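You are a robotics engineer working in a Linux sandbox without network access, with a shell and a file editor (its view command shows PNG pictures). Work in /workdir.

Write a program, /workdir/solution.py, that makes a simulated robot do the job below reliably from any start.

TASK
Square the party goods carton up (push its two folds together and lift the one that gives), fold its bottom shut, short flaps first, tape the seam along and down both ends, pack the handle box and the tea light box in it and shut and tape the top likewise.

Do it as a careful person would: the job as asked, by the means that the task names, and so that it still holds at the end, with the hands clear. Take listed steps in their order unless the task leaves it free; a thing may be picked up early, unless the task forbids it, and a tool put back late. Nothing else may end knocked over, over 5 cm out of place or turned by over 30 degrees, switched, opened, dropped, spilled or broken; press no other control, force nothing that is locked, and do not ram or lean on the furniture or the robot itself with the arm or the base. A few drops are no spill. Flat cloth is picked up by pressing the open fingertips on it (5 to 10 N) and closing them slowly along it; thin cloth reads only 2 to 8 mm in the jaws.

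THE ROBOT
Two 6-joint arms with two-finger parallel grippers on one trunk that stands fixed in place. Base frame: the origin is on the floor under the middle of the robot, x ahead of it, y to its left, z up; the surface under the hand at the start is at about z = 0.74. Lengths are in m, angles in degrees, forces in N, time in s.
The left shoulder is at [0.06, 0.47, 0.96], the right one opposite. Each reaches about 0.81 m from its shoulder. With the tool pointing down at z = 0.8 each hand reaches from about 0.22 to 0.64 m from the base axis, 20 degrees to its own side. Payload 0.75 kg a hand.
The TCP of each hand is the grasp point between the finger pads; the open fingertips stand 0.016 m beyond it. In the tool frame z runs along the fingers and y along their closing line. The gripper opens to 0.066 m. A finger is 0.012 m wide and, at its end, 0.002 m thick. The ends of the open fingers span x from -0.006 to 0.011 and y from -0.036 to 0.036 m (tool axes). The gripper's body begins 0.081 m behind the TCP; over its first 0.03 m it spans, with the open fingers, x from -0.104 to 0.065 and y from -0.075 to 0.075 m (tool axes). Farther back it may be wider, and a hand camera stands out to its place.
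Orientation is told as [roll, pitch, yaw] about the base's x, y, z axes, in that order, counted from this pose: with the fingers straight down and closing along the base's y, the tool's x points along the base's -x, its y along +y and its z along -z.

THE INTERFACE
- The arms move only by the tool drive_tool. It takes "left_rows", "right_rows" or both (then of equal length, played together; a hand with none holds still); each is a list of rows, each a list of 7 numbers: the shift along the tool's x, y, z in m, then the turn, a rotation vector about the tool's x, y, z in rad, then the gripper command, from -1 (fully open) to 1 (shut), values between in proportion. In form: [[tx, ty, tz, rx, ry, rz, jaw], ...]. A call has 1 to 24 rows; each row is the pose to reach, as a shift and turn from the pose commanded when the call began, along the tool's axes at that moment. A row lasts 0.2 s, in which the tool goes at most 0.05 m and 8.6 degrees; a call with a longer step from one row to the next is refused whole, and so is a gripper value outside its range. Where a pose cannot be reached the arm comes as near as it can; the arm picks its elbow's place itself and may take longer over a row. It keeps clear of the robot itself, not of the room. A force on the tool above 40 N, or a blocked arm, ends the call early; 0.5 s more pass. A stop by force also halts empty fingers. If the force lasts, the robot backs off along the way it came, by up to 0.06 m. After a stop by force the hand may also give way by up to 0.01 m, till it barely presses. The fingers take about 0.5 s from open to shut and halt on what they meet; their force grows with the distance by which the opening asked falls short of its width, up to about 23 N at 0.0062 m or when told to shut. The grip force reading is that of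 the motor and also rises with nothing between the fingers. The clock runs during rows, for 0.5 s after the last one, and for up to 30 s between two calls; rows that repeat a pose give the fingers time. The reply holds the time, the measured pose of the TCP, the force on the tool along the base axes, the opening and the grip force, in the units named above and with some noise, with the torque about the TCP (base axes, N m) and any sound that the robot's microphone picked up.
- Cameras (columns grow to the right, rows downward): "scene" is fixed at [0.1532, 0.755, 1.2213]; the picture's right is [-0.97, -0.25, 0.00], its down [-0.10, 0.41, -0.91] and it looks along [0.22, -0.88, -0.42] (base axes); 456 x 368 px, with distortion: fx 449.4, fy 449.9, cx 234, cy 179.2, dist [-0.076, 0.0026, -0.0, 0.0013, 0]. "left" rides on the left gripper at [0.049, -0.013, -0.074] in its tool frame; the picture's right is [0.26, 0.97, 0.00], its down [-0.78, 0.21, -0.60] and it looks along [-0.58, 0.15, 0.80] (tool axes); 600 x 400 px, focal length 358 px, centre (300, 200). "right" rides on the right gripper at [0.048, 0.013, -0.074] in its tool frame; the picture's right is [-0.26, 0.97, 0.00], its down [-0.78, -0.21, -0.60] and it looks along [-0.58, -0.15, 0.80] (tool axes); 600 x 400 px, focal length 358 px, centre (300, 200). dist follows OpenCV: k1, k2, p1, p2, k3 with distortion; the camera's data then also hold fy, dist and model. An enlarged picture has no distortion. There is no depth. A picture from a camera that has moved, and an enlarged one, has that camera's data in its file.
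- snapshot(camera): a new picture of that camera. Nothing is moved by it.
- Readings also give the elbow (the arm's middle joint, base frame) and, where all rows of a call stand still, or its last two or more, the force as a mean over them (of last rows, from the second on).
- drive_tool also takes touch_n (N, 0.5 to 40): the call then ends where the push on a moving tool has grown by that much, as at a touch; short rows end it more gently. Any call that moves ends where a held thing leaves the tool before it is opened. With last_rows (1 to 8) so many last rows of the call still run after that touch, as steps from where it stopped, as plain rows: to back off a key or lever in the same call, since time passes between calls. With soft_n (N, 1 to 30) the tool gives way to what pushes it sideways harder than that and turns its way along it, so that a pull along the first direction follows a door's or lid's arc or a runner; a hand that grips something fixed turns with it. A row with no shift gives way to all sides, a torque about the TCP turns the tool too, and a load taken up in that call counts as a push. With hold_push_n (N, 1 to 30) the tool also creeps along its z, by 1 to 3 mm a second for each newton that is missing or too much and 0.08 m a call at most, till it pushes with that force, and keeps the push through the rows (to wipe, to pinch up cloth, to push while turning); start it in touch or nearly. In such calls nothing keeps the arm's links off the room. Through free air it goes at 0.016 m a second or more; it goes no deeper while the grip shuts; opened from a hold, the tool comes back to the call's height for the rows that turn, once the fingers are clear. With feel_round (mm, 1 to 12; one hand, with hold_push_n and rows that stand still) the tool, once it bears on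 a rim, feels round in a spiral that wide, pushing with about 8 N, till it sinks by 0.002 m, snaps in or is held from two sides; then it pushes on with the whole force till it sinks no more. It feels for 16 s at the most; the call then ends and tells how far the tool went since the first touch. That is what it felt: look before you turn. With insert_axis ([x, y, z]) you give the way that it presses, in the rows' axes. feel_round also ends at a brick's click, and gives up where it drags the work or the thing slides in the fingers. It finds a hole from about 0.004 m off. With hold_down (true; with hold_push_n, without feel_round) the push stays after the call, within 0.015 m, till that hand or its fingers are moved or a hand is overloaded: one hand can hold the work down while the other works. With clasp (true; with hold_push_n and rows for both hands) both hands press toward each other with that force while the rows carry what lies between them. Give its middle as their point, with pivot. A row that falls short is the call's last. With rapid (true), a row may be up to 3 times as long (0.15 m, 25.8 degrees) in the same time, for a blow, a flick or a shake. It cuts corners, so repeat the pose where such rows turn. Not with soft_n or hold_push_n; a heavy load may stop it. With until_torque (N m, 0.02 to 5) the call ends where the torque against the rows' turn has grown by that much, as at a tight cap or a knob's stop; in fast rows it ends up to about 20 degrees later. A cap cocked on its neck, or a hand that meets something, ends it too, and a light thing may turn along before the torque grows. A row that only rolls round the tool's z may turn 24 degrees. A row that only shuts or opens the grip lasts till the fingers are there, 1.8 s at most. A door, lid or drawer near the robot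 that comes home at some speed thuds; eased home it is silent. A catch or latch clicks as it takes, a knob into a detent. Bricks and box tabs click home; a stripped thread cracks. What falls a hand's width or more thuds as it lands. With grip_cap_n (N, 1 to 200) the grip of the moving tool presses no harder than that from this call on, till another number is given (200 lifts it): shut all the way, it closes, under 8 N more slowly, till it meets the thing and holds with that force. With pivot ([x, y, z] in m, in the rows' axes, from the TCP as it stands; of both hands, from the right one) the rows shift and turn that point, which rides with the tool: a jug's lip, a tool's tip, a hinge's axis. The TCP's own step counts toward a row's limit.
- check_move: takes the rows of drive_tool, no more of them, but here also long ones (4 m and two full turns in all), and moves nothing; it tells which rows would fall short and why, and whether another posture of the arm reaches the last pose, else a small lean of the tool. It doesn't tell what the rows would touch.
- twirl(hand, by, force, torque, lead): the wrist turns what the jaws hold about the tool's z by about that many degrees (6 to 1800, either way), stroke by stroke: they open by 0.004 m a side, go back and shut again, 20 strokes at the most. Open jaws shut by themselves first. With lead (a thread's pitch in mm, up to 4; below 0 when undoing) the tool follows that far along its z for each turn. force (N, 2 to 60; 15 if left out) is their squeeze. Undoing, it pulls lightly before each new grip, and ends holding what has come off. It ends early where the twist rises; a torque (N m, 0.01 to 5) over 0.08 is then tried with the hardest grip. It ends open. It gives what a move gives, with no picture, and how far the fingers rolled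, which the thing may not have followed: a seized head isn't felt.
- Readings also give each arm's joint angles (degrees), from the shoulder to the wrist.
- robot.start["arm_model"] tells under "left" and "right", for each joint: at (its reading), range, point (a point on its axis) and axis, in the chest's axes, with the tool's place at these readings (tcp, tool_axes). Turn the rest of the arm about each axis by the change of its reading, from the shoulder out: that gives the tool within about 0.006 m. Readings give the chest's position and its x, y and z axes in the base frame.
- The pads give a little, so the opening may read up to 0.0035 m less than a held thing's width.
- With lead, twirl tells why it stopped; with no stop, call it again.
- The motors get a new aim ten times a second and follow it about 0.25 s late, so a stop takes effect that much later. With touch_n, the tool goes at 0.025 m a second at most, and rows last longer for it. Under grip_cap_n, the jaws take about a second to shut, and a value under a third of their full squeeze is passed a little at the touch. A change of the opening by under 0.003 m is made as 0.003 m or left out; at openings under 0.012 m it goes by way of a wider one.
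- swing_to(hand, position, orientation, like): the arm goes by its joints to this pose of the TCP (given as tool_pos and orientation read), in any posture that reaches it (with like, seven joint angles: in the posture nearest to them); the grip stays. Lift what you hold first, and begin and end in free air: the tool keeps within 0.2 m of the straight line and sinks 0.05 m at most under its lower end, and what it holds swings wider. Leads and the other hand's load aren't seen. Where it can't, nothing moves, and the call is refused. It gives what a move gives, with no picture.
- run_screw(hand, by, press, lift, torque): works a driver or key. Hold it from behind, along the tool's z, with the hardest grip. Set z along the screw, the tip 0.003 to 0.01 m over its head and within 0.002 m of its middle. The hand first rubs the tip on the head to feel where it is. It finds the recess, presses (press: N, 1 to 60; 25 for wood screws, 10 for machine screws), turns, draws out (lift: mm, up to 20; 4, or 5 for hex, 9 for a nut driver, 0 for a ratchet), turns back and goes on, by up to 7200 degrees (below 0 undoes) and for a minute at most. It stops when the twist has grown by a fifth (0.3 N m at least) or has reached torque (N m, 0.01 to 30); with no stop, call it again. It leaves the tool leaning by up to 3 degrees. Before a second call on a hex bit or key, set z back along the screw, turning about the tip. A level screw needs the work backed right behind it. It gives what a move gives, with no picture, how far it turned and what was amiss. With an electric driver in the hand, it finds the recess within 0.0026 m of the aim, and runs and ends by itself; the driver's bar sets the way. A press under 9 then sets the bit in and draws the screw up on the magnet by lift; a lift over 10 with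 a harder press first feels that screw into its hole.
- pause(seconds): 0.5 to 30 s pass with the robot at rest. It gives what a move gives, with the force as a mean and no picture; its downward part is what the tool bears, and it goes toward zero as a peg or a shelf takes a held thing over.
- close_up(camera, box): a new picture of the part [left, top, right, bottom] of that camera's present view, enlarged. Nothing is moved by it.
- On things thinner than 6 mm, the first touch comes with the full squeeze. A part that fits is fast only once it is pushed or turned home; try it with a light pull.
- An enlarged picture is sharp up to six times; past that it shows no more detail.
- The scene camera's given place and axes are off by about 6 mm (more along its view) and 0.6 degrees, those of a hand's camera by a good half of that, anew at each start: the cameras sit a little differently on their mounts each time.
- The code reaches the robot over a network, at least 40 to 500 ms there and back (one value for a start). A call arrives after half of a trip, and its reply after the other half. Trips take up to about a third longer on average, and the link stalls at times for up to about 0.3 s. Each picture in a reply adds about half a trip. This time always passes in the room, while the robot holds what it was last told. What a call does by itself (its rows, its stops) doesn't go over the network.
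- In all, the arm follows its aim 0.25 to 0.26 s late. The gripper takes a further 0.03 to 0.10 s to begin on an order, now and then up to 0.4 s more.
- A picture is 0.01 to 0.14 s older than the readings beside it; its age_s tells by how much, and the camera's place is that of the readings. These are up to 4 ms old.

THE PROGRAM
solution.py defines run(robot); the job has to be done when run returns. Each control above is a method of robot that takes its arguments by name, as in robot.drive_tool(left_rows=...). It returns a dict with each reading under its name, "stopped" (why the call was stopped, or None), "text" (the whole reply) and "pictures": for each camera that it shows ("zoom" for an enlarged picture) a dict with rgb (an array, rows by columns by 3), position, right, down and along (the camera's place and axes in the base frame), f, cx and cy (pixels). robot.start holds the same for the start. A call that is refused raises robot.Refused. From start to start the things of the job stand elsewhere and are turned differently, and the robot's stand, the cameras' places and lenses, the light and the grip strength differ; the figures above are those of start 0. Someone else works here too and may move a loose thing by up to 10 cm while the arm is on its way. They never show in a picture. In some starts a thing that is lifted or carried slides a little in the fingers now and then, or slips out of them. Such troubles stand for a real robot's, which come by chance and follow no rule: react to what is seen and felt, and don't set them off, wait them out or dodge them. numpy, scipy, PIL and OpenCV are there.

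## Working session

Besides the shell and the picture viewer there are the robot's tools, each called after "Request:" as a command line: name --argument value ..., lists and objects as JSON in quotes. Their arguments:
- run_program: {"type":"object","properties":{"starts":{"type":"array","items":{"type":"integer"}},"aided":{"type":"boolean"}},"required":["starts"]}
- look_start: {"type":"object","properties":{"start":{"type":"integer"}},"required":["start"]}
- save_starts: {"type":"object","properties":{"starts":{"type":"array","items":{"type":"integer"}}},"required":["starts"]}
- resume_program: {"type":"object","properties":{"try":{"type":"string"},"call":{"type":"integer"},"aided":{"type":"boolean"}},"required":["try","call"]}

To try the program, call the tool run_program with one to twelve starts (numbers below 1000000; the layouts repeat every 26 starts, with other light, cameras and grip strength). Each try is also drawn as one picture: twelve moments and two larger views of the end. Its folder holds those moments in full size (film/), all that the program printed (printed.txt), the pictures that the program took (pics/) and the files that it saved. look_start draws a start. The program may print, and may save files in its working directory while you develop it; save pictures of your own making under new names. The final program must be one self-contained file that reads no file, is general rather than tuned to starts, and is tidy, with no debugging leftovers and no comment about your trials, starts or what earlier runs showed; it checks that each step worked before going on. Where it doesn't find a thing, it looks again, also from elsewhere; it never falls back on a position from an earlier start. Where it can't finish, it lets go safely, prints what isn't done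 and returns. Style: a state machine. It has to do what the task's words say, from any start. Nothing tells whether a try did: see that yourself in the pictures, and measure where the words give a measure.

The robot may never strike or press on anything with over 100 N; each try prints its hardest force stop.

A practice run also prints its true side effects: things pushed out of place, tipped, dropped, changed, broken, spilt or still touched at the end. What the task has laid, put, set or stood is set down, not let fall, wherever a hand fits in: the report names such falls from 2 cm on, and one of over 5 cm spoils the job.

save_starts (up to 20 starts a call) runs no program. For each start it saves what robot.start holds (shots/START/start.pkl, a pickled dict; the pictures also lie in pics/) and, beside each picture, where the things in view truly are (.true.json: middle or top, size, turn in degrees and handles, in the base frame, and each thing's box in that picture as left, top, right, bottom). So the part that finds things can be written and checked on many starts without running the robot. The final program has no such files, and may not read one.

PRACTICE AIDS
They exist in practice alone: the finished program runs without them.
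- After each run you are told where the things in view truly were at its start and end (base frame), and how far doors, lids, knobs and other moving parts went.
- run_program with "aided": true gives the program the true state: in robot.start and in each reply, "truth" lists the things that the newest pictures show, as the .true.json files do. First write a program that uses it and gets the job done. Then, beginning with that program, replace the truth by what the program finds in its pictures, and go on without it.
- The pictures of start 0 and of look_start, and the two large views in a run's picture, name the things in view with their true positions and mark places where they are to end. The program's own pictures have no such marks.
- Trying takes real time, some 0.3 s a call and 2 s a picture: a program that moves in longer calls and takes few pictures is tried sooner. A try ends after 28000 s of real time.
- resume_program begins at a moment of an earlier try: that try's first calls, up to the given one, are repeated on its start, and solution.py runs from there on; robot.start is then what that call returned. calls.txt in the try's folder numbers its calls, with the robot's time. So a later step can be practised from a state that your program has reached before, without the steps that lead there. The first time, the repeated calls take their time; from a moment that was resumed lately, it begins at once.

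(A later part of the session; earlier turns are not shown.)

```bash
cd /workdir; ls; wc -l src/*; cat src/a_base.py
```

```text
__pycache__
build.py
chroma.py
dev.py
dry.py
dry2.py
j2.py
job.py
lay.py
lib.py
looks.py
mont.py
pics
runs
shots
solution.py
src
start0
strip.py
sub.py
t.py
view
vt.py
vt1.py
vt2.py
vt3.py
   354 src/a_base.py
   482 src/b_eyes.py
   351 src/c_hands.py
   136 src/d_boxes.py
   264 src/e_gun.py
   346 src/f_job.py
   175 src/z_dev.py
    27 src/zz_exp.py
  2135 total
"""Erects the party goods carton, tapes its bottom, packs the two boxes and tapes its top.

The job is a state machine (see Job): each state looks, acts, checks its result and names the
next state. Lengths are in m, angles in degrees, forces in N, all in the robot's base frame.
"""
import contextlib
import copy
import itertools
import math
from collections import Counter, namedtuple

import cv2
import numpy as np
from scipy import ndimage
from scipy.spatial.transform import Rotation

TABLE = 0.74
HANDS = ("left", "right")
SIDE = {"left": 1.0, "right": -1.0}

# The carton: outer half sizes, wall height, flap length, and the flat blank about its front wall.
HALF_LENGTH, HALF_WIDTH, WALL, FLAP, BOARD = 0.1235, 0.0885, 0.121, 0.085, 0.0035
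FOLDS = {"left": 0.12, "right": -0.29}
RIM_INVERTED = TABLE + FLAP + WALL
RIM_UPRIGHT = TABLE + 2 * BOARD + WALL
RIM = {"bottom": RIM_INVERTED, "top": RIM_UPRIGHT}
TOP = {end: rim + BOARD for end, rim in RIM.items()}
BOX_SIZES = {"handle box": (0.15, 0.055, 0.038), "tea light box": (0.125, 0.045, 0.036)}
BOX_COLOURS = {"handle box": "purple", "tea light box": "orange"}

# The tape gun as it lies, from the middle of its roll and the table: where it is gripped, and its roller.
GUN_GRIP, GUN_ROLLER = np.array([-0.118, -0.0265, 0.029]), np.array([0.105, -0.06, 0.029])
ROLLER_RADIUS, ROLLER_END, TAPE_WIDTH = 0.012, 0.027, 0.048


class Trouble(Exception):
    """A step did not work out."""


class Unseen(Trouble):
    """A thing is not in the pictures where it was looked for."""


class Dropped(Trouble):
    """What the hand held has left it."""


# ---------------------------------------------------------------------------- geometry

def vec(*values):
    return np.array(values, float)


UP = vec(0, 0, 1)


def sind(angle):
    return math.sin(math.radians(angle))


def cosd(angle):
    return math.cos(math.radians(angle))


def wrap(angle, period=360):
    return (angle + period / 2) % period - period / 2


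def unit(v):
    return np.asarray(v, float) / np.linalg.norm(v)


def heading(azimuth):
    return vec(cosd(azimuth), sind(azimuth), 0)


def azimuth_of(v):
    return math.degrees(math.atan2(v[1], v[0]))


def rot_x(angle):
    c, s = cosd(angle), sind(angle)
    return np.array([[1, 0, 0], [0, c, -s], [0, s, c]])


def rot_y(angle):
    c, s = cosd(angle), sind(angle)
    return np.array([[c, 0, s], [0, 1, 0], [-s, 0, c]])


def rot_z(angle):
    c, s = cosd(angle), sind(angle)
    return np.array([[c, -s, 0], [s, c, 0], [0, 0, 1]])


def rotvec(matrix):
    return Rotation.from_matrix(matrix).as_rotvec()


def turned(vector):
    return Rotation.from_rotvec(vector).as_matrix()


class Place(namedtuple("Place", "x y yaw")):
    """Where a thing stands on the table."""

    def point(self, along=0.0, across=0.0, z=0.0):
        return vec(self.x, self.y, 0) + rot_z(self.yaw) @ vec(along, across, z)

    def local(self, point):
        return (point - self.point()) @ rot_z(self.yaw)

    def distance(self, other):
        return math.hypot(self.x - other.x, self.y - other.y)

    def toward(self, other, share):
        return Place(*(a + (b - a) * share for a, b in zip(self, other)))

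    def corners(self, length, width):
        return np.array([self.point(a * length / 2, b * width / 2)
                         for a, b in ((1, 1), (-1, 1), (-1, -1), (1, -1))])


# ---------------------------------------------------------------------------- the arms

Pose = namedtuple("Pose", "p R jaw")
OPEN, SHUT = -1.0, 1.0
TIP = vec(0.003, 0, 0.016)
TOOL_DOWN = np.diag([-1.0, 1.0, -1.0])
SHOULDER = {"left": vec(0.06, 0.47, 0.96), "right": vec(0.06, -0.47, 0.96)}
UPPER_ARM, FOREARM, HAND = math.hypot(0.3, 0.06), 0.3, 0.1997
ELBOW_OFFSET = math.degrees(math.atan2(0.06, 0.3))
WRIST_TO_TOOL = np.array([[0, 0, 1.0], [0, 1, 0], [-1, 0, 0]])
JOINT_LOW, JOINT_HIGH = vec(-175, -104, 2, -175, -105, -175), vec(175, 70, 178, 175, 126, 175)
STIFFNESS = vec(85, 240, 350, 140, 600, 20)


def jaw_for(width):
    return float(np.clip(1 - 2 * width / 0.066, OPEN, SHUT))


def leaning(azimuth, tilt, roll=0):
    """Tool axes with the wrist leaning by tilt toward azimuth and the closing line level.

    With roll 0 the hand's camera is on the lower side, with roll 180 on the upper side.
    """
    return rot_z(azimuth + 180) @ rot_y(-tilt) @ TOOL_DOWN @ rot_z(roll)


def tip_at(point, axes, jaw):
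    return Pose(point - axes @ TIP, axes, jaw)


def shifted(pose, shift):
    return pose._replace(p=pose.p + shift)


RESTING = {hand: Pose(vec(0.30, 0.30 * SIDE[hand], 1.20), leaning(100 * SIDE[hand], 18), OPEN) for hand in HANDS}


def forward(hand, q):
    """The tool's place and axes at the joint angles q."""
    side = -SIDE[hand]
    base = rot_z(side * q[0])
    forearm = base @ rot_y(q[1] + q[2] - 90)
    wrist = SHOULDER[hand] + base @ rot_y(q[1] + ELBOW_OFFSET) @ UP * UPPER_ARM + forearm[:, 0] * FOREARM
    axes = forearm @ rot_x(side * q[3]) @ rot_y(q[4]) @ rot_x(side * q[5]) @ WRIST_TO_TOOL
    return wrist + axes[:, 2] * HAND, axes


def stretch(hand, pose):
    """How far the wrist is from the shoulder."""
    return np.linalg.norm(pose.p - pose.R[:, 2] * HAND - SHOULDER[hand])


def posture(hand, pose, margin=0.0):
    """The joint angles for a pose, with the wrist bent forward, or None where it is out of reach."""
    side, reach = -SIDE[hand], stretch(hand, pose)
    if not 0.1 < reach < UPPER_ARM + FOREARM - 1e-4:
        return None
    wrist = pose.p - pose.R[:, 2] * HAND - SHOULDER[hand]
    at_shoulder = math.acos((UPPER_ARM ** 2 + reach ** 2 - FOREARM ** 2) / (2 * UPPER_ARM * reach))
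    at_elbow = math.acos((UPPER_ARM ** 2 + FOREARM ** 2 - reach ** 2) / (2 * UPPER_ARM * FOREARM))
    swing = azimuth_of(wrist)
    lift = math.degrees(math.atan2(math.hypot(*wrist[:2]), wrist[2]) - at_shoulder) - ELBOW_OFFSET
    bend = 180 - math.degrees(at_elbow) + ELBOW_OFFSET
    m = (rot_z(swing) @ rot_y(lift + bend - 90)).T @ pose.R @ WRIST_TO_TOOL.T
    q = vec(side * swing, lift, bend, side * math.degrees(math.atan2(m[1, 0], -m[2, 0])),
            math.degrees(math.acos(np.clip(m[0, 0], -1, 1))), side * math.degrees(math.atan2(m[0, 1], m[0, 2])))
    return q if min((q - JOINT_LOW).min(), (JOINT_HIGH - q).min()) >= margin else None


def within_reach(hand, *poses):
    """Whether the arm takes all these poses with something to spare."""
    postures = [posture(hand, pose, 4) for pose in poses]
    return (all(q is not None and q[4] > 12 for q in postures)
            and all(stretch(hand, pose) < 0.596 for pose in poses)
            and all(np.abs(a - b).max() < 120 for a, b in zip(postures, postures[1:])))


def viewpoint(hand, target, azimuth, distance):
    """A pose from which the hand's camera sees target between the open fingers, as nearly as asked as may be."""
    sight = unit(vec(-0.47, 0.12 * SIDE[hand], 0.88))
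    camera = vec(0.049, -0.013 * SIDE[hand], -0.074)
    for turn, nearer, tilt in itertools.product((0, -15, 15, -30, 30), (0, 0.05, 0.1),
                                                (15, 20, 25, 30, 35, 40, 45, 10, 5, 0)):
        axes = leaning((azimuth + turn) * SIDE[hand], tilt)
        pose = Pose(target - axes @ ((distance - nearer) * sight + camera), axes, OPEN)
        if pose.p[0] > 0.22 and abs(pose.p[1]) < 0.6 and pose.p[2] > 1.02 and within_reach(hand, pose):
            return pose
    return RESTING[hand]


def pushing(hand, pose, force, point=TIP):
    """The command at which the soft joints keep the hand at pose while its point exerts force."""
    q = posture(hand, pose, -10)
    if q is None:
        raise Trouble(f"the {hand} hand cannot reach where it has to push")

    def place(angles):
        p, axes = forward(hand, angles)
        return p + axes @ point

    jacobian = np.array([place(q + 0.01 * e) - place(q) for e in np.eye(6)]) / math.radians(0.01)
    return Pose(*forward(hand, q + np.degrees(jacobian @ force / STIFFNESS)), pose.jaw)


class Arms:
    """Drives the hands through poses in the base frame and keeps the latest readings."""

    def __init__(self, robot):
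        self.robot = robot
        self.readings = robot.start
        self.heard = ""
        self.command = {hand: self.pose(hand, OPEN) for hand in HANDS}

    def call(self, tool, **arguments):
        try:
            reply = getattr(self.robot, tool)(**arguments)
        except self.robot.Refused as refusal:
            raise Trouble(f"the robot refused: {refusal}") from refusal
        if "left_tool_pos" in reply:
            self.readings = reply
        self.heard += " ".join(line for line in reply["text"].splitlines() if line.startswith("heard"))
        return reply

    def listen(self):
        """The sounds since the last time of asking."""
        heard, self.heard = self.heard, ""
        return heard

    def pose(self, hand, jaw=None):
        turn = Rotation.from_euler("xyz", self.readings[hand + "_orientation"], degrees=True)
        return Pose(vec(*self.readings[hand + "_tool_pos"]), turn.as_matrix() @ TOOL_DOWN, jaw)

    def tip(self, hand):
        pose = self.pose(hand)
        return pose.p + pose.R @ TIP

    def width(self, hand):
        return self.readings[hand + "_width"]

    def force(self, hand):
        return vec(*self.readings[hand + "_wrist_force"])

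    def torque(self, hand):
        return vec(*self.readings[hand + "_ft_torque"])

    def move(self, left=None, right=None, step=0.035, turn=7.0, hold=1, **options):
        """Goes in straight lines through a pose, or a list of poses, for each hand that is given."""
        paths = {hand: path if isinstance(path, list) else [path]
                 for hand, path in zip(HANDS, (left, right)) if path is not None}
        rows = {hand: [self.command[hand]] for hand in paths}
        for index in range(max(len(path) for path in paths.values())):
            legs = {}
            for hand, path in paths.items():
                start, goal = rows[hand][-1], path[min(index, len(path) - 1)]
                legs[hand] = start, goal, rotvec(start.R.T @ goal.R)
            count = max(max(np.linalg.norm(goal.p - start.p) / step, math.degrees(np.linalg.norm(arc)) / turn)
                        for start, goal, arc in legs.values())
            count = max(1, math.ceil(count - 1e-6))
            for hand, (start, goal, arc) in legs.items():
                rows[hand] += [Pose(start.p + (goal.p - start.p) * share, start.R @ turned(arc * share), goal.jaw)
                               for share in np.arange(1, count + 1) / count]
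        rows = {hand: poses[1:] + poses[-1:] * hold for hand, poses in rows.items()}
        for hand, poses in rows.items():
            if posture(hand, poses[-1]) is None:
                raise Trouble(f"the {hand} hand cannot reach {poses[-1].p.round(3)}")
        for first in range(0, len(next(iter(rows.values()))), 24):
            self.drive({hand: poses[first:first + 24] for hand, poses in rows.items()}, options)

    def drive(self, rows, options):
        arguments = dict(options)
        for hand, poses in rows.items():
            p, axes, _ = self.command[hand]
            arguments[hand + "_rows"] = [
                [float(v) for v in (*((pose.p - p) @ axes), *rotvec(axes.T @ pose.R), pose.jaw)] for pose in poses]
        reply = self.call("drive_tool", **arguments)
        stop = reply["stopped"] or next((line for line in reply["text"].splitlines() if "out of reach" in line), None)
        for hand, poses in rows.items():
            self.command[hand] = self.pose(hand, poses[-1].jaw) if stop else poses[-1]
        if stop:
            raise (Dropped if "left the tool" in stop else Trouble)(stop.split(";")[0])

    def both(self, path_of, **options):
        self.move(**{hand: path_of(hand) for hand in HANDS}, **options)

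    def swing(self, left=None, right=None, step=0.035, turn=7.0):
        """Goes by the joints to a pose for each hand that is given."""
        goals = {hand: goal for hand, goal in zip(HANDS, (left, right)) if goal is not None}
        ends = {}
        for hand, goal in goals.items():
            start, end = posture(hand, self.command[hand], -10), posture(hand, goal)
            if start is None:
                start = np.delete(self.readings[hand + "_joint angles"], 2)
            if end is None:
                raise Trouble(f"the {hand} hand cannot reach {goal.p.round(3)}")
            ends[hand] = start, end
        for count in itertools.count(2):
            paths = {hand: [Pose(*forward(hand, start + (end - start) * share), goals[hand].jaw)
                            for share in np.linspace(0, 1, count + 1)] for hand, (start, end) in ends.items()}
            if all(np.linalg.norm(b.p - a.p) < step and math.degrees(np.linalg.norm(rotvec(a.R.T @ b.R))) < turn
                   for path in paths.values() for a, b in zip(path, path[1:])):
                break
        self.move(**{hand: path[1:] for hand, path in paths.items()}, step=step, turn=turn)

    def settle(self, axes=(1, 1, 1), tolerance=0.0015, **goals):
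        """Corrects the commands till the hands read where they should; returns the corrections."""
        for _ in range(4):
            errors = {hand: (goal.p - self.pose(hand).p) * axes for hand, goal in goals.items()}
            if all(np.abs(error).max() < tolerance for error in errors.values()):
                break
            self.move(**{hand: shifted(self.command[hand], np.clip(error, -0.012, 0.012))
                         for hand, error in errors.items()})
        return {hand: self.command[hand].p - goal.p for hand, goal in goals.items()}

    def grip(self, hand, jaw, hold=3, **options):
        self.move(**{hand: self.command[hand]._replace(jaw=jaw)}, hold=hold, **options)

    def retreat(self, hands=HANDS):
        """Lets go, draws the hands back along their fingers and lifts them clear of everything on the table."""
        for hand in hands:
            if self.width(hand) < 0.064 and self.width(hand) > 0.001:
                self.grip(hand, OPEN, grip_cap_n=200)
        for rise in (0.0, 0.1, 0.2, 0.3):
            goals = {}
            for hand in hands:
                pose = self.pose(hand, self.command[hand].jaw)
                back = shifted(pose, min(0.1, 1.08 - pose.p[2]) * UP if rise else -0.04 * pose.R[:, 2])
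                if pose.p[2] < 1.05 and posture(hand, back) is not None:
                    goals[hand] = back
            if goals:
                self.move(**goals, step=0.02)
        self.swing(**{hand: RESTING[hand] for hand in hands})
```

```bash
cd /workdir; cat src/c_hands.py
```

```text
# ---------------------------------------------------------------------------- handling the carton

BLANK_MIDDLE = sum(FOLDS.values()) / 2
ROLLING_AXIS = TABLE + 0.2
CLASP, MOST_GIVE = 22, 0.06
OVERBEND = 135
TWIST = 40

# A way to roll: the left hand's wall, the heights of the walls' middle before and after, the clasp's
# offset from it (ahead, up), the angle, and the hands' twist and droop at the outset.
Way = namedtuple("Way", "wall heights offset angle twist droop")
STAND_UP = Way(0, (TABLE + HALF_WIDTH, RIM_INVERTED - WALL / 2), (-0.018, 0.015), 90, 45, 0)
TURN_OVER = Way(-90, (RIM_INVERTED - WALL / 2, RIM_UPRIGHT - WALL / 2), (0, -0.024), -180, 195, 4)


def flap_point(carton, outward, hinge, rim, angle, radius, sideways=0.0):
    """A point just off a flap's outer face; outward is its wall's bearing in the carton's frame."""
    wall = Place(carton.x, carton.y, carton.yaw + outward)
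    return wall.point(hinge - radius * sind(angle) + 0.003 * cosd(angle), sideways,
                      rim + radius * cosd(angle) + 0.003 * sind(angle))


class CartonWork:
    """The moves that the two hands make on the carton."""

    def __init__(self, arms):
        self.arms = arms

    def drag(self, start, goal, grips):
        """Slides the flat blank under the fingertips; grips says how far along it each hand presses."""
        steps = math.ceil(max(start.distance(goal) / 0.02, abs(goal.yaw - start.yaw) / 4, 1))
        places = [start.toward(goal, share) for share in np.linspace(0, 1, steps + 1)]
        paths = {hand: self.pressing_path(hand, places, along) for hand, along in grips.items()}
        if not all(paths.values()):
            return False
        self.arms.swing(**{hand: shifted(path[0], 0.12 * UP) for hand, path in paths.items()})
        self.arms.move(**{hand: shifted(path[0], 0.015 * UP) for hand, path in paths.items()})
        pressed = {hand: [pushing(hand, pose, -(10 if pose.R[2, 2] < -cosd(16) else 20) * UP) for pose in path]
                   for hand, path in paths.items()}
        self.arms.move(**{hand: path[0] for hand, path in pressed.items()}, step=0.012)
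        self.arms.move(**pressed, step=0.025, hold=2)
        self.arms.move(**{hand: shifted(path[-1], 0.02 * UP) for hand, path in paths.items()}, step=0.015)
        self.arms.move(**{hand: shifted(path[-1], 0.12 * UP) for hand, path in paths.items()})
        return True

    @staticmethod
    def pressing_path(hand, places, along):
        """The most upright hand that reaches a spot of the blank at all of its places, if any does."""
        across = float(np.clip(min(place.x for place in places) - 0.35, -0.05, 0.04))
        points = [place.point(along, across, TABLE + 0.011) for place in places]
        lean = azimuth_of(SHOULDER[hand] - np.mean(points, axis=0))
        for tilt in (5, 15, 23, 30):
            path = [tip_at(point, leaning(lean, tilt), SHUT) for point in points]
            if within_reach(hand, shifted(path[0], 0.12 * UP), *path, shifted(path[-1], 0.12 * UP)):
                return path
        return None

    def raise_fold(self, blank, opening):
        """Pushes the two folds together and lifts the right one, till the carton lies open on its side.

        That fold gives only when its upper layer is pushed. So the right hand, leaning outward,
        stands on its outer finger, and the opening sets the height of the inner one.
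        """
        arms = self.arms
        along = heading(blank.yaw)
        jaws = {"left": SHUT, "right": jaw_for(opening)}
        axes = {hand: leaning(blank.yaw + 90 - 90 * SIDE[hand], 29, -90 * SIDE[hand]) for hand in HANDS}
        inner = {"left": TIP, "right": TIP + vec(0, opening / 2, 0)}
        standing = {"left": TABLE, "right": TABLE + opening * sind(29)}

        def finger(hand, point, inward=0.0, down=0.0):
            force = -inward * SIDE[hand] * along - down * UP
            return pushing(hand, Pose(point - axes[hand] @ inner[hand], axes[hand], jaws[hand]), force)

        def beside(hand, rise, down=0.0):
            return finger(hand, blank.point(FOLDS[hand] + SIDE[hand] * 0.018, 0, standing[hand] + rise), 0, down)

        def where(hand):
            pose = arms.pose(hand)
            return pose.p + pose.R @ inner[hand]

        arms.swing(**{hand: beside(hand, 0.13) for hand in HANDS})
        arms.both(lambda hand: beside(hand, 0.02))
        for rise in np.arange(0.002, -0.012, -0.003):
            hovering = [hand for hand in HANDS if rise > 0 or arms.force(hand)[2] < 9]
            if hovering:
                arms.move(**{hand: beside(hand, rise, 8) for hand in hovering}, step=0.006)
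        floor, stop = where("left")[2], where("right")
        arms.move(right=finger("right", stop, 0, 12))

        def anchor():
            return blank.point(blank.local(where("left"))[0], 0, floor)

        down, track = 6.5, [anchor()]
        while len(track) < 3 or (len(track) < 10 and np.linalg.norm(track[-1] - track[-3]) > 0.003):
            arms.move(left=finger("left", anchor(), 15, down), step=0.008)
            down = float(np.clip(down + 800 * (where("left")[2] - floor - 0.002), 3, 10))
            track.append(anchor())
        self.check_clasp((FOLDS["left"] - FOLDS["right"]) / 2)
        jaws["right"] = jaw_for(opening + 0.004)
        corner = where("left")
        arms.move(left=finger("left", corner, 15, 9), right=finger("right", stop, 20, 10), step=0.006, hold=2)
        arms.move(right=finger("right", where("right") + 0.025 * UP, 21), step=0.005, hold=2)
        corner, length = where("left"), np.linalg.norm(where("left") - where("right"))

        def lifting(angle, force):
            point = corner - (length - 0.17 + 0.17 * cosd(angle)) * along + (0.006 + 0.17 * sind(angle)) * UP
            inward, _, up = force * unit(corner - point) @ rot_z(blank.yaw)
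            return finger("right", point, inward, -up)

        arms.move(left=finger("left", corner, 11, 8), right=[lifting(20, 18), lifting(30, 14), lifting(38, 11)],
                  step=0.01)
        print("gave", length - np.linalg.norm(where("left") - where("right")))
        gave = np.linalg.norm(where("left") - where("right")) < length - 0.008
        if gave:
            arms.move(left=finger("left", corner, 9, 8), right=lifting(50, 7), step=0.01)
            axes["left"] = leaning(blank.yaw, 45, -90)
            arms.move(left=finger("left", corner, 5, 6), step=0.01)
            arms.move(right=[lifting(angle, 5) for angle in range(55, 106, 5)], step=0.015)
            arms.move(left=finger("left", corner, 1, 2), right=lifting(105, 0), step=0.01)
        else:
            arms.move(right=[lifting(25, 10), lifting(10, 10), lifting(2, 8)], step=0.01)
        arms.move(left=[finger("left", corner + out * along + up * UP)
                        for out, up in ((0.006, 0.005), (0.028, 0.03), (0.14, 0.25))], step=0.02)
        if gave:
            arms.move(right=[lifting(angle, 0) for angle in range(111, OVERBEND + 1, 4)], step=0.012, hold=2)
            arms.move(right=[lifting(angle, 0) for angle in range(OVERBEND, 110, -4)], step=0.012)
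        arms.move(right=[finger("right", where("right") - distance * axes["right"][:, 2])
                         for distance in (0.01, 0.05, 0.15)], step=0.012)

    def roll(self, start, goal, way):
        """Clasps two opposite walls and turns the carton about the line between the hands.

        The hands stay nearly square to the walls, since a fingertip that leans slides off. They press
        less hard where an arm would give so far that it counts as blocked.
        """
        arms = self.arms
        half = HALF_WIDTH if way.wall % 180 else HALF_LENGTH
        start_z, goal_z = way.heights

        def palm(hand, place, z, angle, outside):
            frame = rot_z(place.yaw + way.wall - 90)
            offset = vec(way.offset[0], SIDE[hand] * (half + outside), way.offset[1])
            axes = rot_x(SIDE[hand] * way.droop) @ rot_y(way.twist + angle) @ leaning(SIDE[hand] * 90, 90)
            return tip_at(place.point(z=z) + frame @ rot_y(angle) @ offset, frame @ axes, OPEN)

        def clasp(hand, place, z, angle):
            def pressed(one, force):
                return pushing(one, palm(one, place, z, angle, 0), -SIDE[one] * force * heading(place.yaw + way.wall))

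            give = max(np.linalg.norm(pressed(one, CLASP).p - pressed(one, 0).p) for one in HANDS)
            return pressed(hand, CLASP * min(1, MOST_GIVE / give))

        def height(angle):
            return (rot_y(angle) @ vec(way.offset[0], 0, way.offset[1]))[2]

        def tips():
            return np.mean([arms.tip(hand)[2] for hand in HANDS])

        arms.swing(**{hand: palm(hand, start, start_z + 0.2, 0, 0.08) for hand in HANDS})
        arms.both(lambda hand: palm(hand, start, start_z + 0.004, 0, 0.05))
        arms.both(lambda hand: palm(hand, start, start_z + 0.004, 0, 0.01), step=0.012)
        arms.both(lambda hand: clasp(hand, start, start_z + 0.004, 0), step=0.01, hold=2)
        self.check_clasp(half)
        sag = tips() - start_z - height(0)
        arms.both(lambda hand: [clasp(hand, start.toward(goal, share), start_z + 0.025, 0)
                                for share in np.linspace(0, 1, 6)], step=0.02, turn=5.1, hold=0)
        arms.both(lambda hand: [clasp(hand, goal, ROLLING_AXIS - height(angle), angle)
                                for angle in np.linspace(0, way.angle, abs(way.angle) // 10 + 1)]
                  + [clasp(hand, goal, goal_z + 0.02, way.angle)], step=0.02, turn=5.1)
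        self.check_clasp(half)
        drop = tips() - (goal_z + height(way.angle) + sag) + 0.004
        arms.both(lambda hand: shifted(arms.command[hand], -drop * UP), step=0.008)
        arms.both(lambda hand: palm(hand, goal, goal_z + 0.005, way.angle, 0.03), step=0.01)
        arms.both(lambda hand: palm(hand, goal, goal_z + 0.2, way.angle, 0.09))

    def check_clasp(self, half):
        span = np.linalg.norm(self.arms.tip("left") - self.arms.tip("right"))
        print("span", round(span - 2 * half, 4))
        if abs(span - 2 * half) > 0.025:
            raise Trouble("the carton is not between the hands")

    def steer(self, start, goal, rim):
        """Slides and turns the carton, holding it by the long flap that stands nearer to the right hand."""
        arms = self.arms

        def hand(place, rise, jaw):
            point = place.point(0, HALF_WIDTH - BOARD / 2, rim + FLAP - 0.03 + rise)
            return tip_at(point, leaning(place.yaw + 180, 12), jaw)

        arms.swing(right=hand(start, 0.07, OPEN))
        trim = arms.settle(right=hand(start, 0.07, OPEN))["right"]
        arms.move(right=shifted(hand(start, 0, OPEN), trim), step=0.015)
        arms.grip("right", SHUT, hold=4, grip_cap_n=200)
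        self.check_pinch("right")
        steps = math.ceil(max(abs(goal.yaw - start.yaw) / 5, 1))
        arms.move(right=[shifted(hand(start.toward(goal, share), 0.004, SHUT), trim)
                         for share in np.linspace(0, 1, steps + 1)], step=0.015)
        arms.settle(axes=(1, 1, 0), tolerance=0.003, right=hand(goal, 0, SHUT))
        arms.grip("right", OPEN)
        arms.move(right=shifted(arms.command["right"], 0.08 * UP), step=0.025)

    def loosen_short_flaps(self, carton, goal, rim):
        """Pinches both short flaps, which draws the limp carton square, takes it to goal and bends each flap once."""
        arms = self.arms

        def pinch(hand, place, angle, rise, jaw=SHUT):
            wall = Place(place.x, place.y, place.yaw + 90 - 90 * SIDE[hand])
            axes = rot_z(wall.yaw) @ rot_y(-angle) @ leaning(90 * SIDE[hand], 30)
            return tip_at(wall.point(0.122 - 0.058 * sind(angle), 0, rim + 0.058 * cosd(angle) + rise), axes, jaw)

        over = {hand: pinch(hand, carton, -8, 0.08, OPEN) for hand in HANDS}
        arms.swing(**over)
        trims = arms.settle(**over)
        arms.both(lambda hand: shifted(pinch(hand, carton, 0, 0, OPEN), trims[hand]), step=0.02)
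        arms.both(lambda hand: arms.command[hand]._replace(jaw=SHUT), hold=4, grip_cap_n=200)
        for hand in HANDS:
            self.check_pinch(hand)
        arms.both(lambda hand: [shifted(pinch(hand, carton.toward(goal, share), 0, 0.003), trims[hand])
                                for share in np.linspace(0, 1, 5)], step=0.012, turn=4)
        for bending in HANDS:
            aside = goal._replace(y=goal.y + 0.03 * SIDE[bending])
            arms.both(lambda hand: [shifted(pinch(hand, aside, angle * (hand == bending), 0.003), trims[hand])
                                    for angle in (0, 15, 30, 30, 15, 0)], step=0.012, turn=4)
        arms.both(lambda hand: shifted(pinch(hand, goal, 0, 0), trims[hand]), step=0.012)
        arms.both(lambda hand: arms.command[hand]._replace(jaw=OPEN), hold=3)
        arms.both(lambda hand: pinch(hand, goal, -8, 0.08, OPEN), step=0.025)

    def check_pinch(self, hand):
        print("flap", self.arms.width(hand))
        if not 0.0005 < self.arms.width(hand) < 0.008:
            raise Trouble("the flap is not between the fingers")

    def break_creases(self, fingers):
        """Folds two opposite flaps halfway in, the left one first, along the poses that fingers gives.

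        A fresh crease resists and then gives at once, so the other hand braces its own flap near the hinge.
        """
        arms = self.arms
        stages = [(-8, 0.07, 80), (10, 0.07, 72), (25, 0.068, 58), (40, 0.064, 48), (52, 0.055, 48)]
        arms.swing(**{hand: shifted(fingers(hand, -50, 0.085, 55), 0.09 * UP) for hand in HANDS})
        arms.both(lambda hand: fingers(hand, -35, 0.075, 78))
        arms.settle(tolerance=0.003, **{hand: fingers(hand, -35, 0.075, 78) for hand in HANDS})
        arms.move(left=fingers("left", *stages[0]),
                  right=[fingers("right", -25, 0.045, 80), fingers("right", 6, 0.04, 80)], step=0.015, hold=0)
        arms.move(left=[fingers("left", *stage) for stage in stages[1:] + [(58, 0.028, 52)]], step=0.015, hold=0)
        arms.move(right=[fingers("right", *stage) for stage in [(-16, 0.045, 80), (-12, 0.07, 80)] + stages],
                  step=0.015, hold=0)

    def break_short_flaps(self, carton, rim):
        """Folds both short flaps in for the first time; the open fingers keep the limp carton from shearing."""

        def fingers(hand, angle, radius, tilt):
            outward = 90 - 90 * SIDE[hand]
            point = flap_point(carton, outward, 0.12, rim, angle, radius)
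            return tip_at(point, leaning(carton.yaw + outward, tilt, 180), OPEN)

        self.break_creases(fingers)
        self.arms.both(lambda hand: [fingers(hand, angle, 0.052, 46) for angle in (65, 85, 50, 15)]
                       + [shifted(fingers(hand, -10, 0.07, 40), 0.06 * UP)], step=0.02)

    def crease_short_flaps(self, carton, rim):
        """Presses both short flaps in against their walls, so that they stay below the rim when let go.

        The hands are twisted, which lets their bodies sink in between the long flaps. Where the
        carton is out of square, the flaps' corners catch on the rim, and a sway frees them.
        """
        arms = self.arms

        def finger(hand, angle, radius, tilt, sway=0.0):
            outward = 90 - 90 * SIDE[hand]
            point = flap_point(carton, outward, 0.12, rim, angle, radius, sway)
            return tip_at(point, leaning(carton.yaw + outward, tilt, 180 + TWIST * SIDE[hand]), SHUT)

        def pressing(hand, tilt):
            while stretch(hand, finger(hand, 152 - tilt, 0.05, tilt)) > 0.59:
                tilt += 2
            return pushing(hand, finger(hand, 152 - tilt, 0.05, tilt), 9 * SIDE[hand] * heading(carton.yaw) - 3 * UP)

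        arms.swing(**{hand: shifted(finger(hand, 5, 0.06, 25), 0.09 * UP) for hand in HANDS})
        arms.both(lambda hand: finger(hand, 5, 0.065, 25))
        arms.both(lambda hand: [finger(hand, 58, 0.055, 25), finger(hand, 80, 0.048, 22)], step=0.015, hold=0)
        for sway in (0, -0.008, -0.016, 0.008, 0.016, -0.012, -0.024, 0):
            arms.both(lambda hand: pushing(hand, finger(hand, 108, 0.045, 18, sway), -8 * UP), step=0.008, hold=2)
            if max(arms.tip(hand)[2] for hand in HANDS) < rim - 0.006:
                break
        else:
            raise Trouble("the short flaps do not pass the rim")
        arms.both(lambda hand: [finger(hand, 125, 0.045, 10), finger(hand, 140, 0.045, 8)], step=0.015, hold=0)
        for lean in (0, 13, -13, 0):
            arms.both(lambda hand: pressing(hand, lean * SIDE[hand] if lean else 5), step=0.012, turn=4, hold=3)
        arms.both(lambda hand: [finger(hand, angle, 0.045, 6) for angle in (135, 110, 85)]
                  + [shifted(finger(hand, 85, 0.04, 5), 0.04 * UP), shifted(finger(hand, 85, 0.03, 15), 0.12 * UP)],
                  step=0.02)

    def shut_long_flaps(self, carton, rim):
        """Folds both long flaps down and leaves the left hand astride the seam, holding them."""
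        arms = self.arms

        def fingers(hand, angle, radius=0.058, tilt=45, rise=0.0):
            outward = -90 * SIDE[hand]
            point = flap_point(carton, outward, 0.085, rim + BOARD, angle, radius, -0.03 * SIDE[hand]) + rise * UP
            return tip_at(point, leaning(carton.yaw + outward, tilt), OPEN)

        self.break_creases(fingers)
        arms.both(lambda hand: [fingers(hand, angle) for angle in (60, 72, 85)]
                  + [pushing(hand, fingers(hand, 90), -14 * UP)], step=0.015)
        arms.move(left=[fingers("left", angle) for angle in (75, 55, 35, 20)] + [fingers("left", 20, rise=0.04)],
                  step=0.02)
        self.hold_seam(carton, rim + BOARD)
        arms.move(right=[fingers("right", 90, rise=0.02), fingers("right", 30, 0.08, rise=0.02),
                         fingers("right", -45, 0.09, rise=0.06)], step=0.02)

    def hold_seam(self, carton, top):
        """Brings the left hand down astride the near end of the seam, taking the left flap along."""
        arms = self.arms

        def astride(across, height):
            return tip_at(carton.point(0.078, across, top + height), leaning(carton.yaw - 22, 30), OPEN)

        arms.swing(left=astride(-0.05, 0.10))
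        arms.move(left=astride(-0.04, 0.06))
        trim = arms.settle(axes=(1, 1, 0), left=astride(-0.04, 0.06))["left"]
        arms.move(left=[shifted(astride(*stage), trim) for stage in ((-0.02, 0.04), (-0.008, 0.025), (0, 0.008))],
                  step=0.012)
        arms.move(left=pushing("left", shifted(astride(0, 0), trim), -13 * UP), step=0.01)

    def lift_left(self):
        """Takes the left hand off the carton's top and to the side."""
        lifted = shifted(self.arms.pose("left", OPEN), 0.025 * UP)
        self.arms.move(left=[lifted, shifted(lifted, vec(0.02, 0.2, 0.04))], step=0.025)

    def watch_from_left(self, carton, top):
        """Turns the left hand's camera on the carton's top from the side, clear of the gun's way."""
        sight, camera = unit(vec(-0.34, 0.12, 0.93)), vec(0.049, -0.013, -0.074)
        axes = leaning(86, 60, 180)
        self.arms.swing(left=Pose(carton.point(-0.015, 0, top) - axes @ (0.37 * sight + camera), axes, OPEN))

    def steady(self, carton, top):
        """Presses on the left flap from the side, clear of the seam, so that the carton does not slide."""
        arms = self.arms

        def fingers(across, height):
            return tip_at(carton.point(0, across, top + height), leaning(carton.yaw - 90, 30, 180), OPEN)

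        arms.swing(left=fingers(-0.2, 0.06))
        arms.move(left=fingers(-0.056, 0.015), step=0.025)
        trim = arms.settle(axes=(1, 1, 0), left=fingers(-0.056, 0.015))["left"]
        arms.move(left=pushing("left", shifted(fingers(-0.066, 0), trim), -18 * UP), step=0.01)
```

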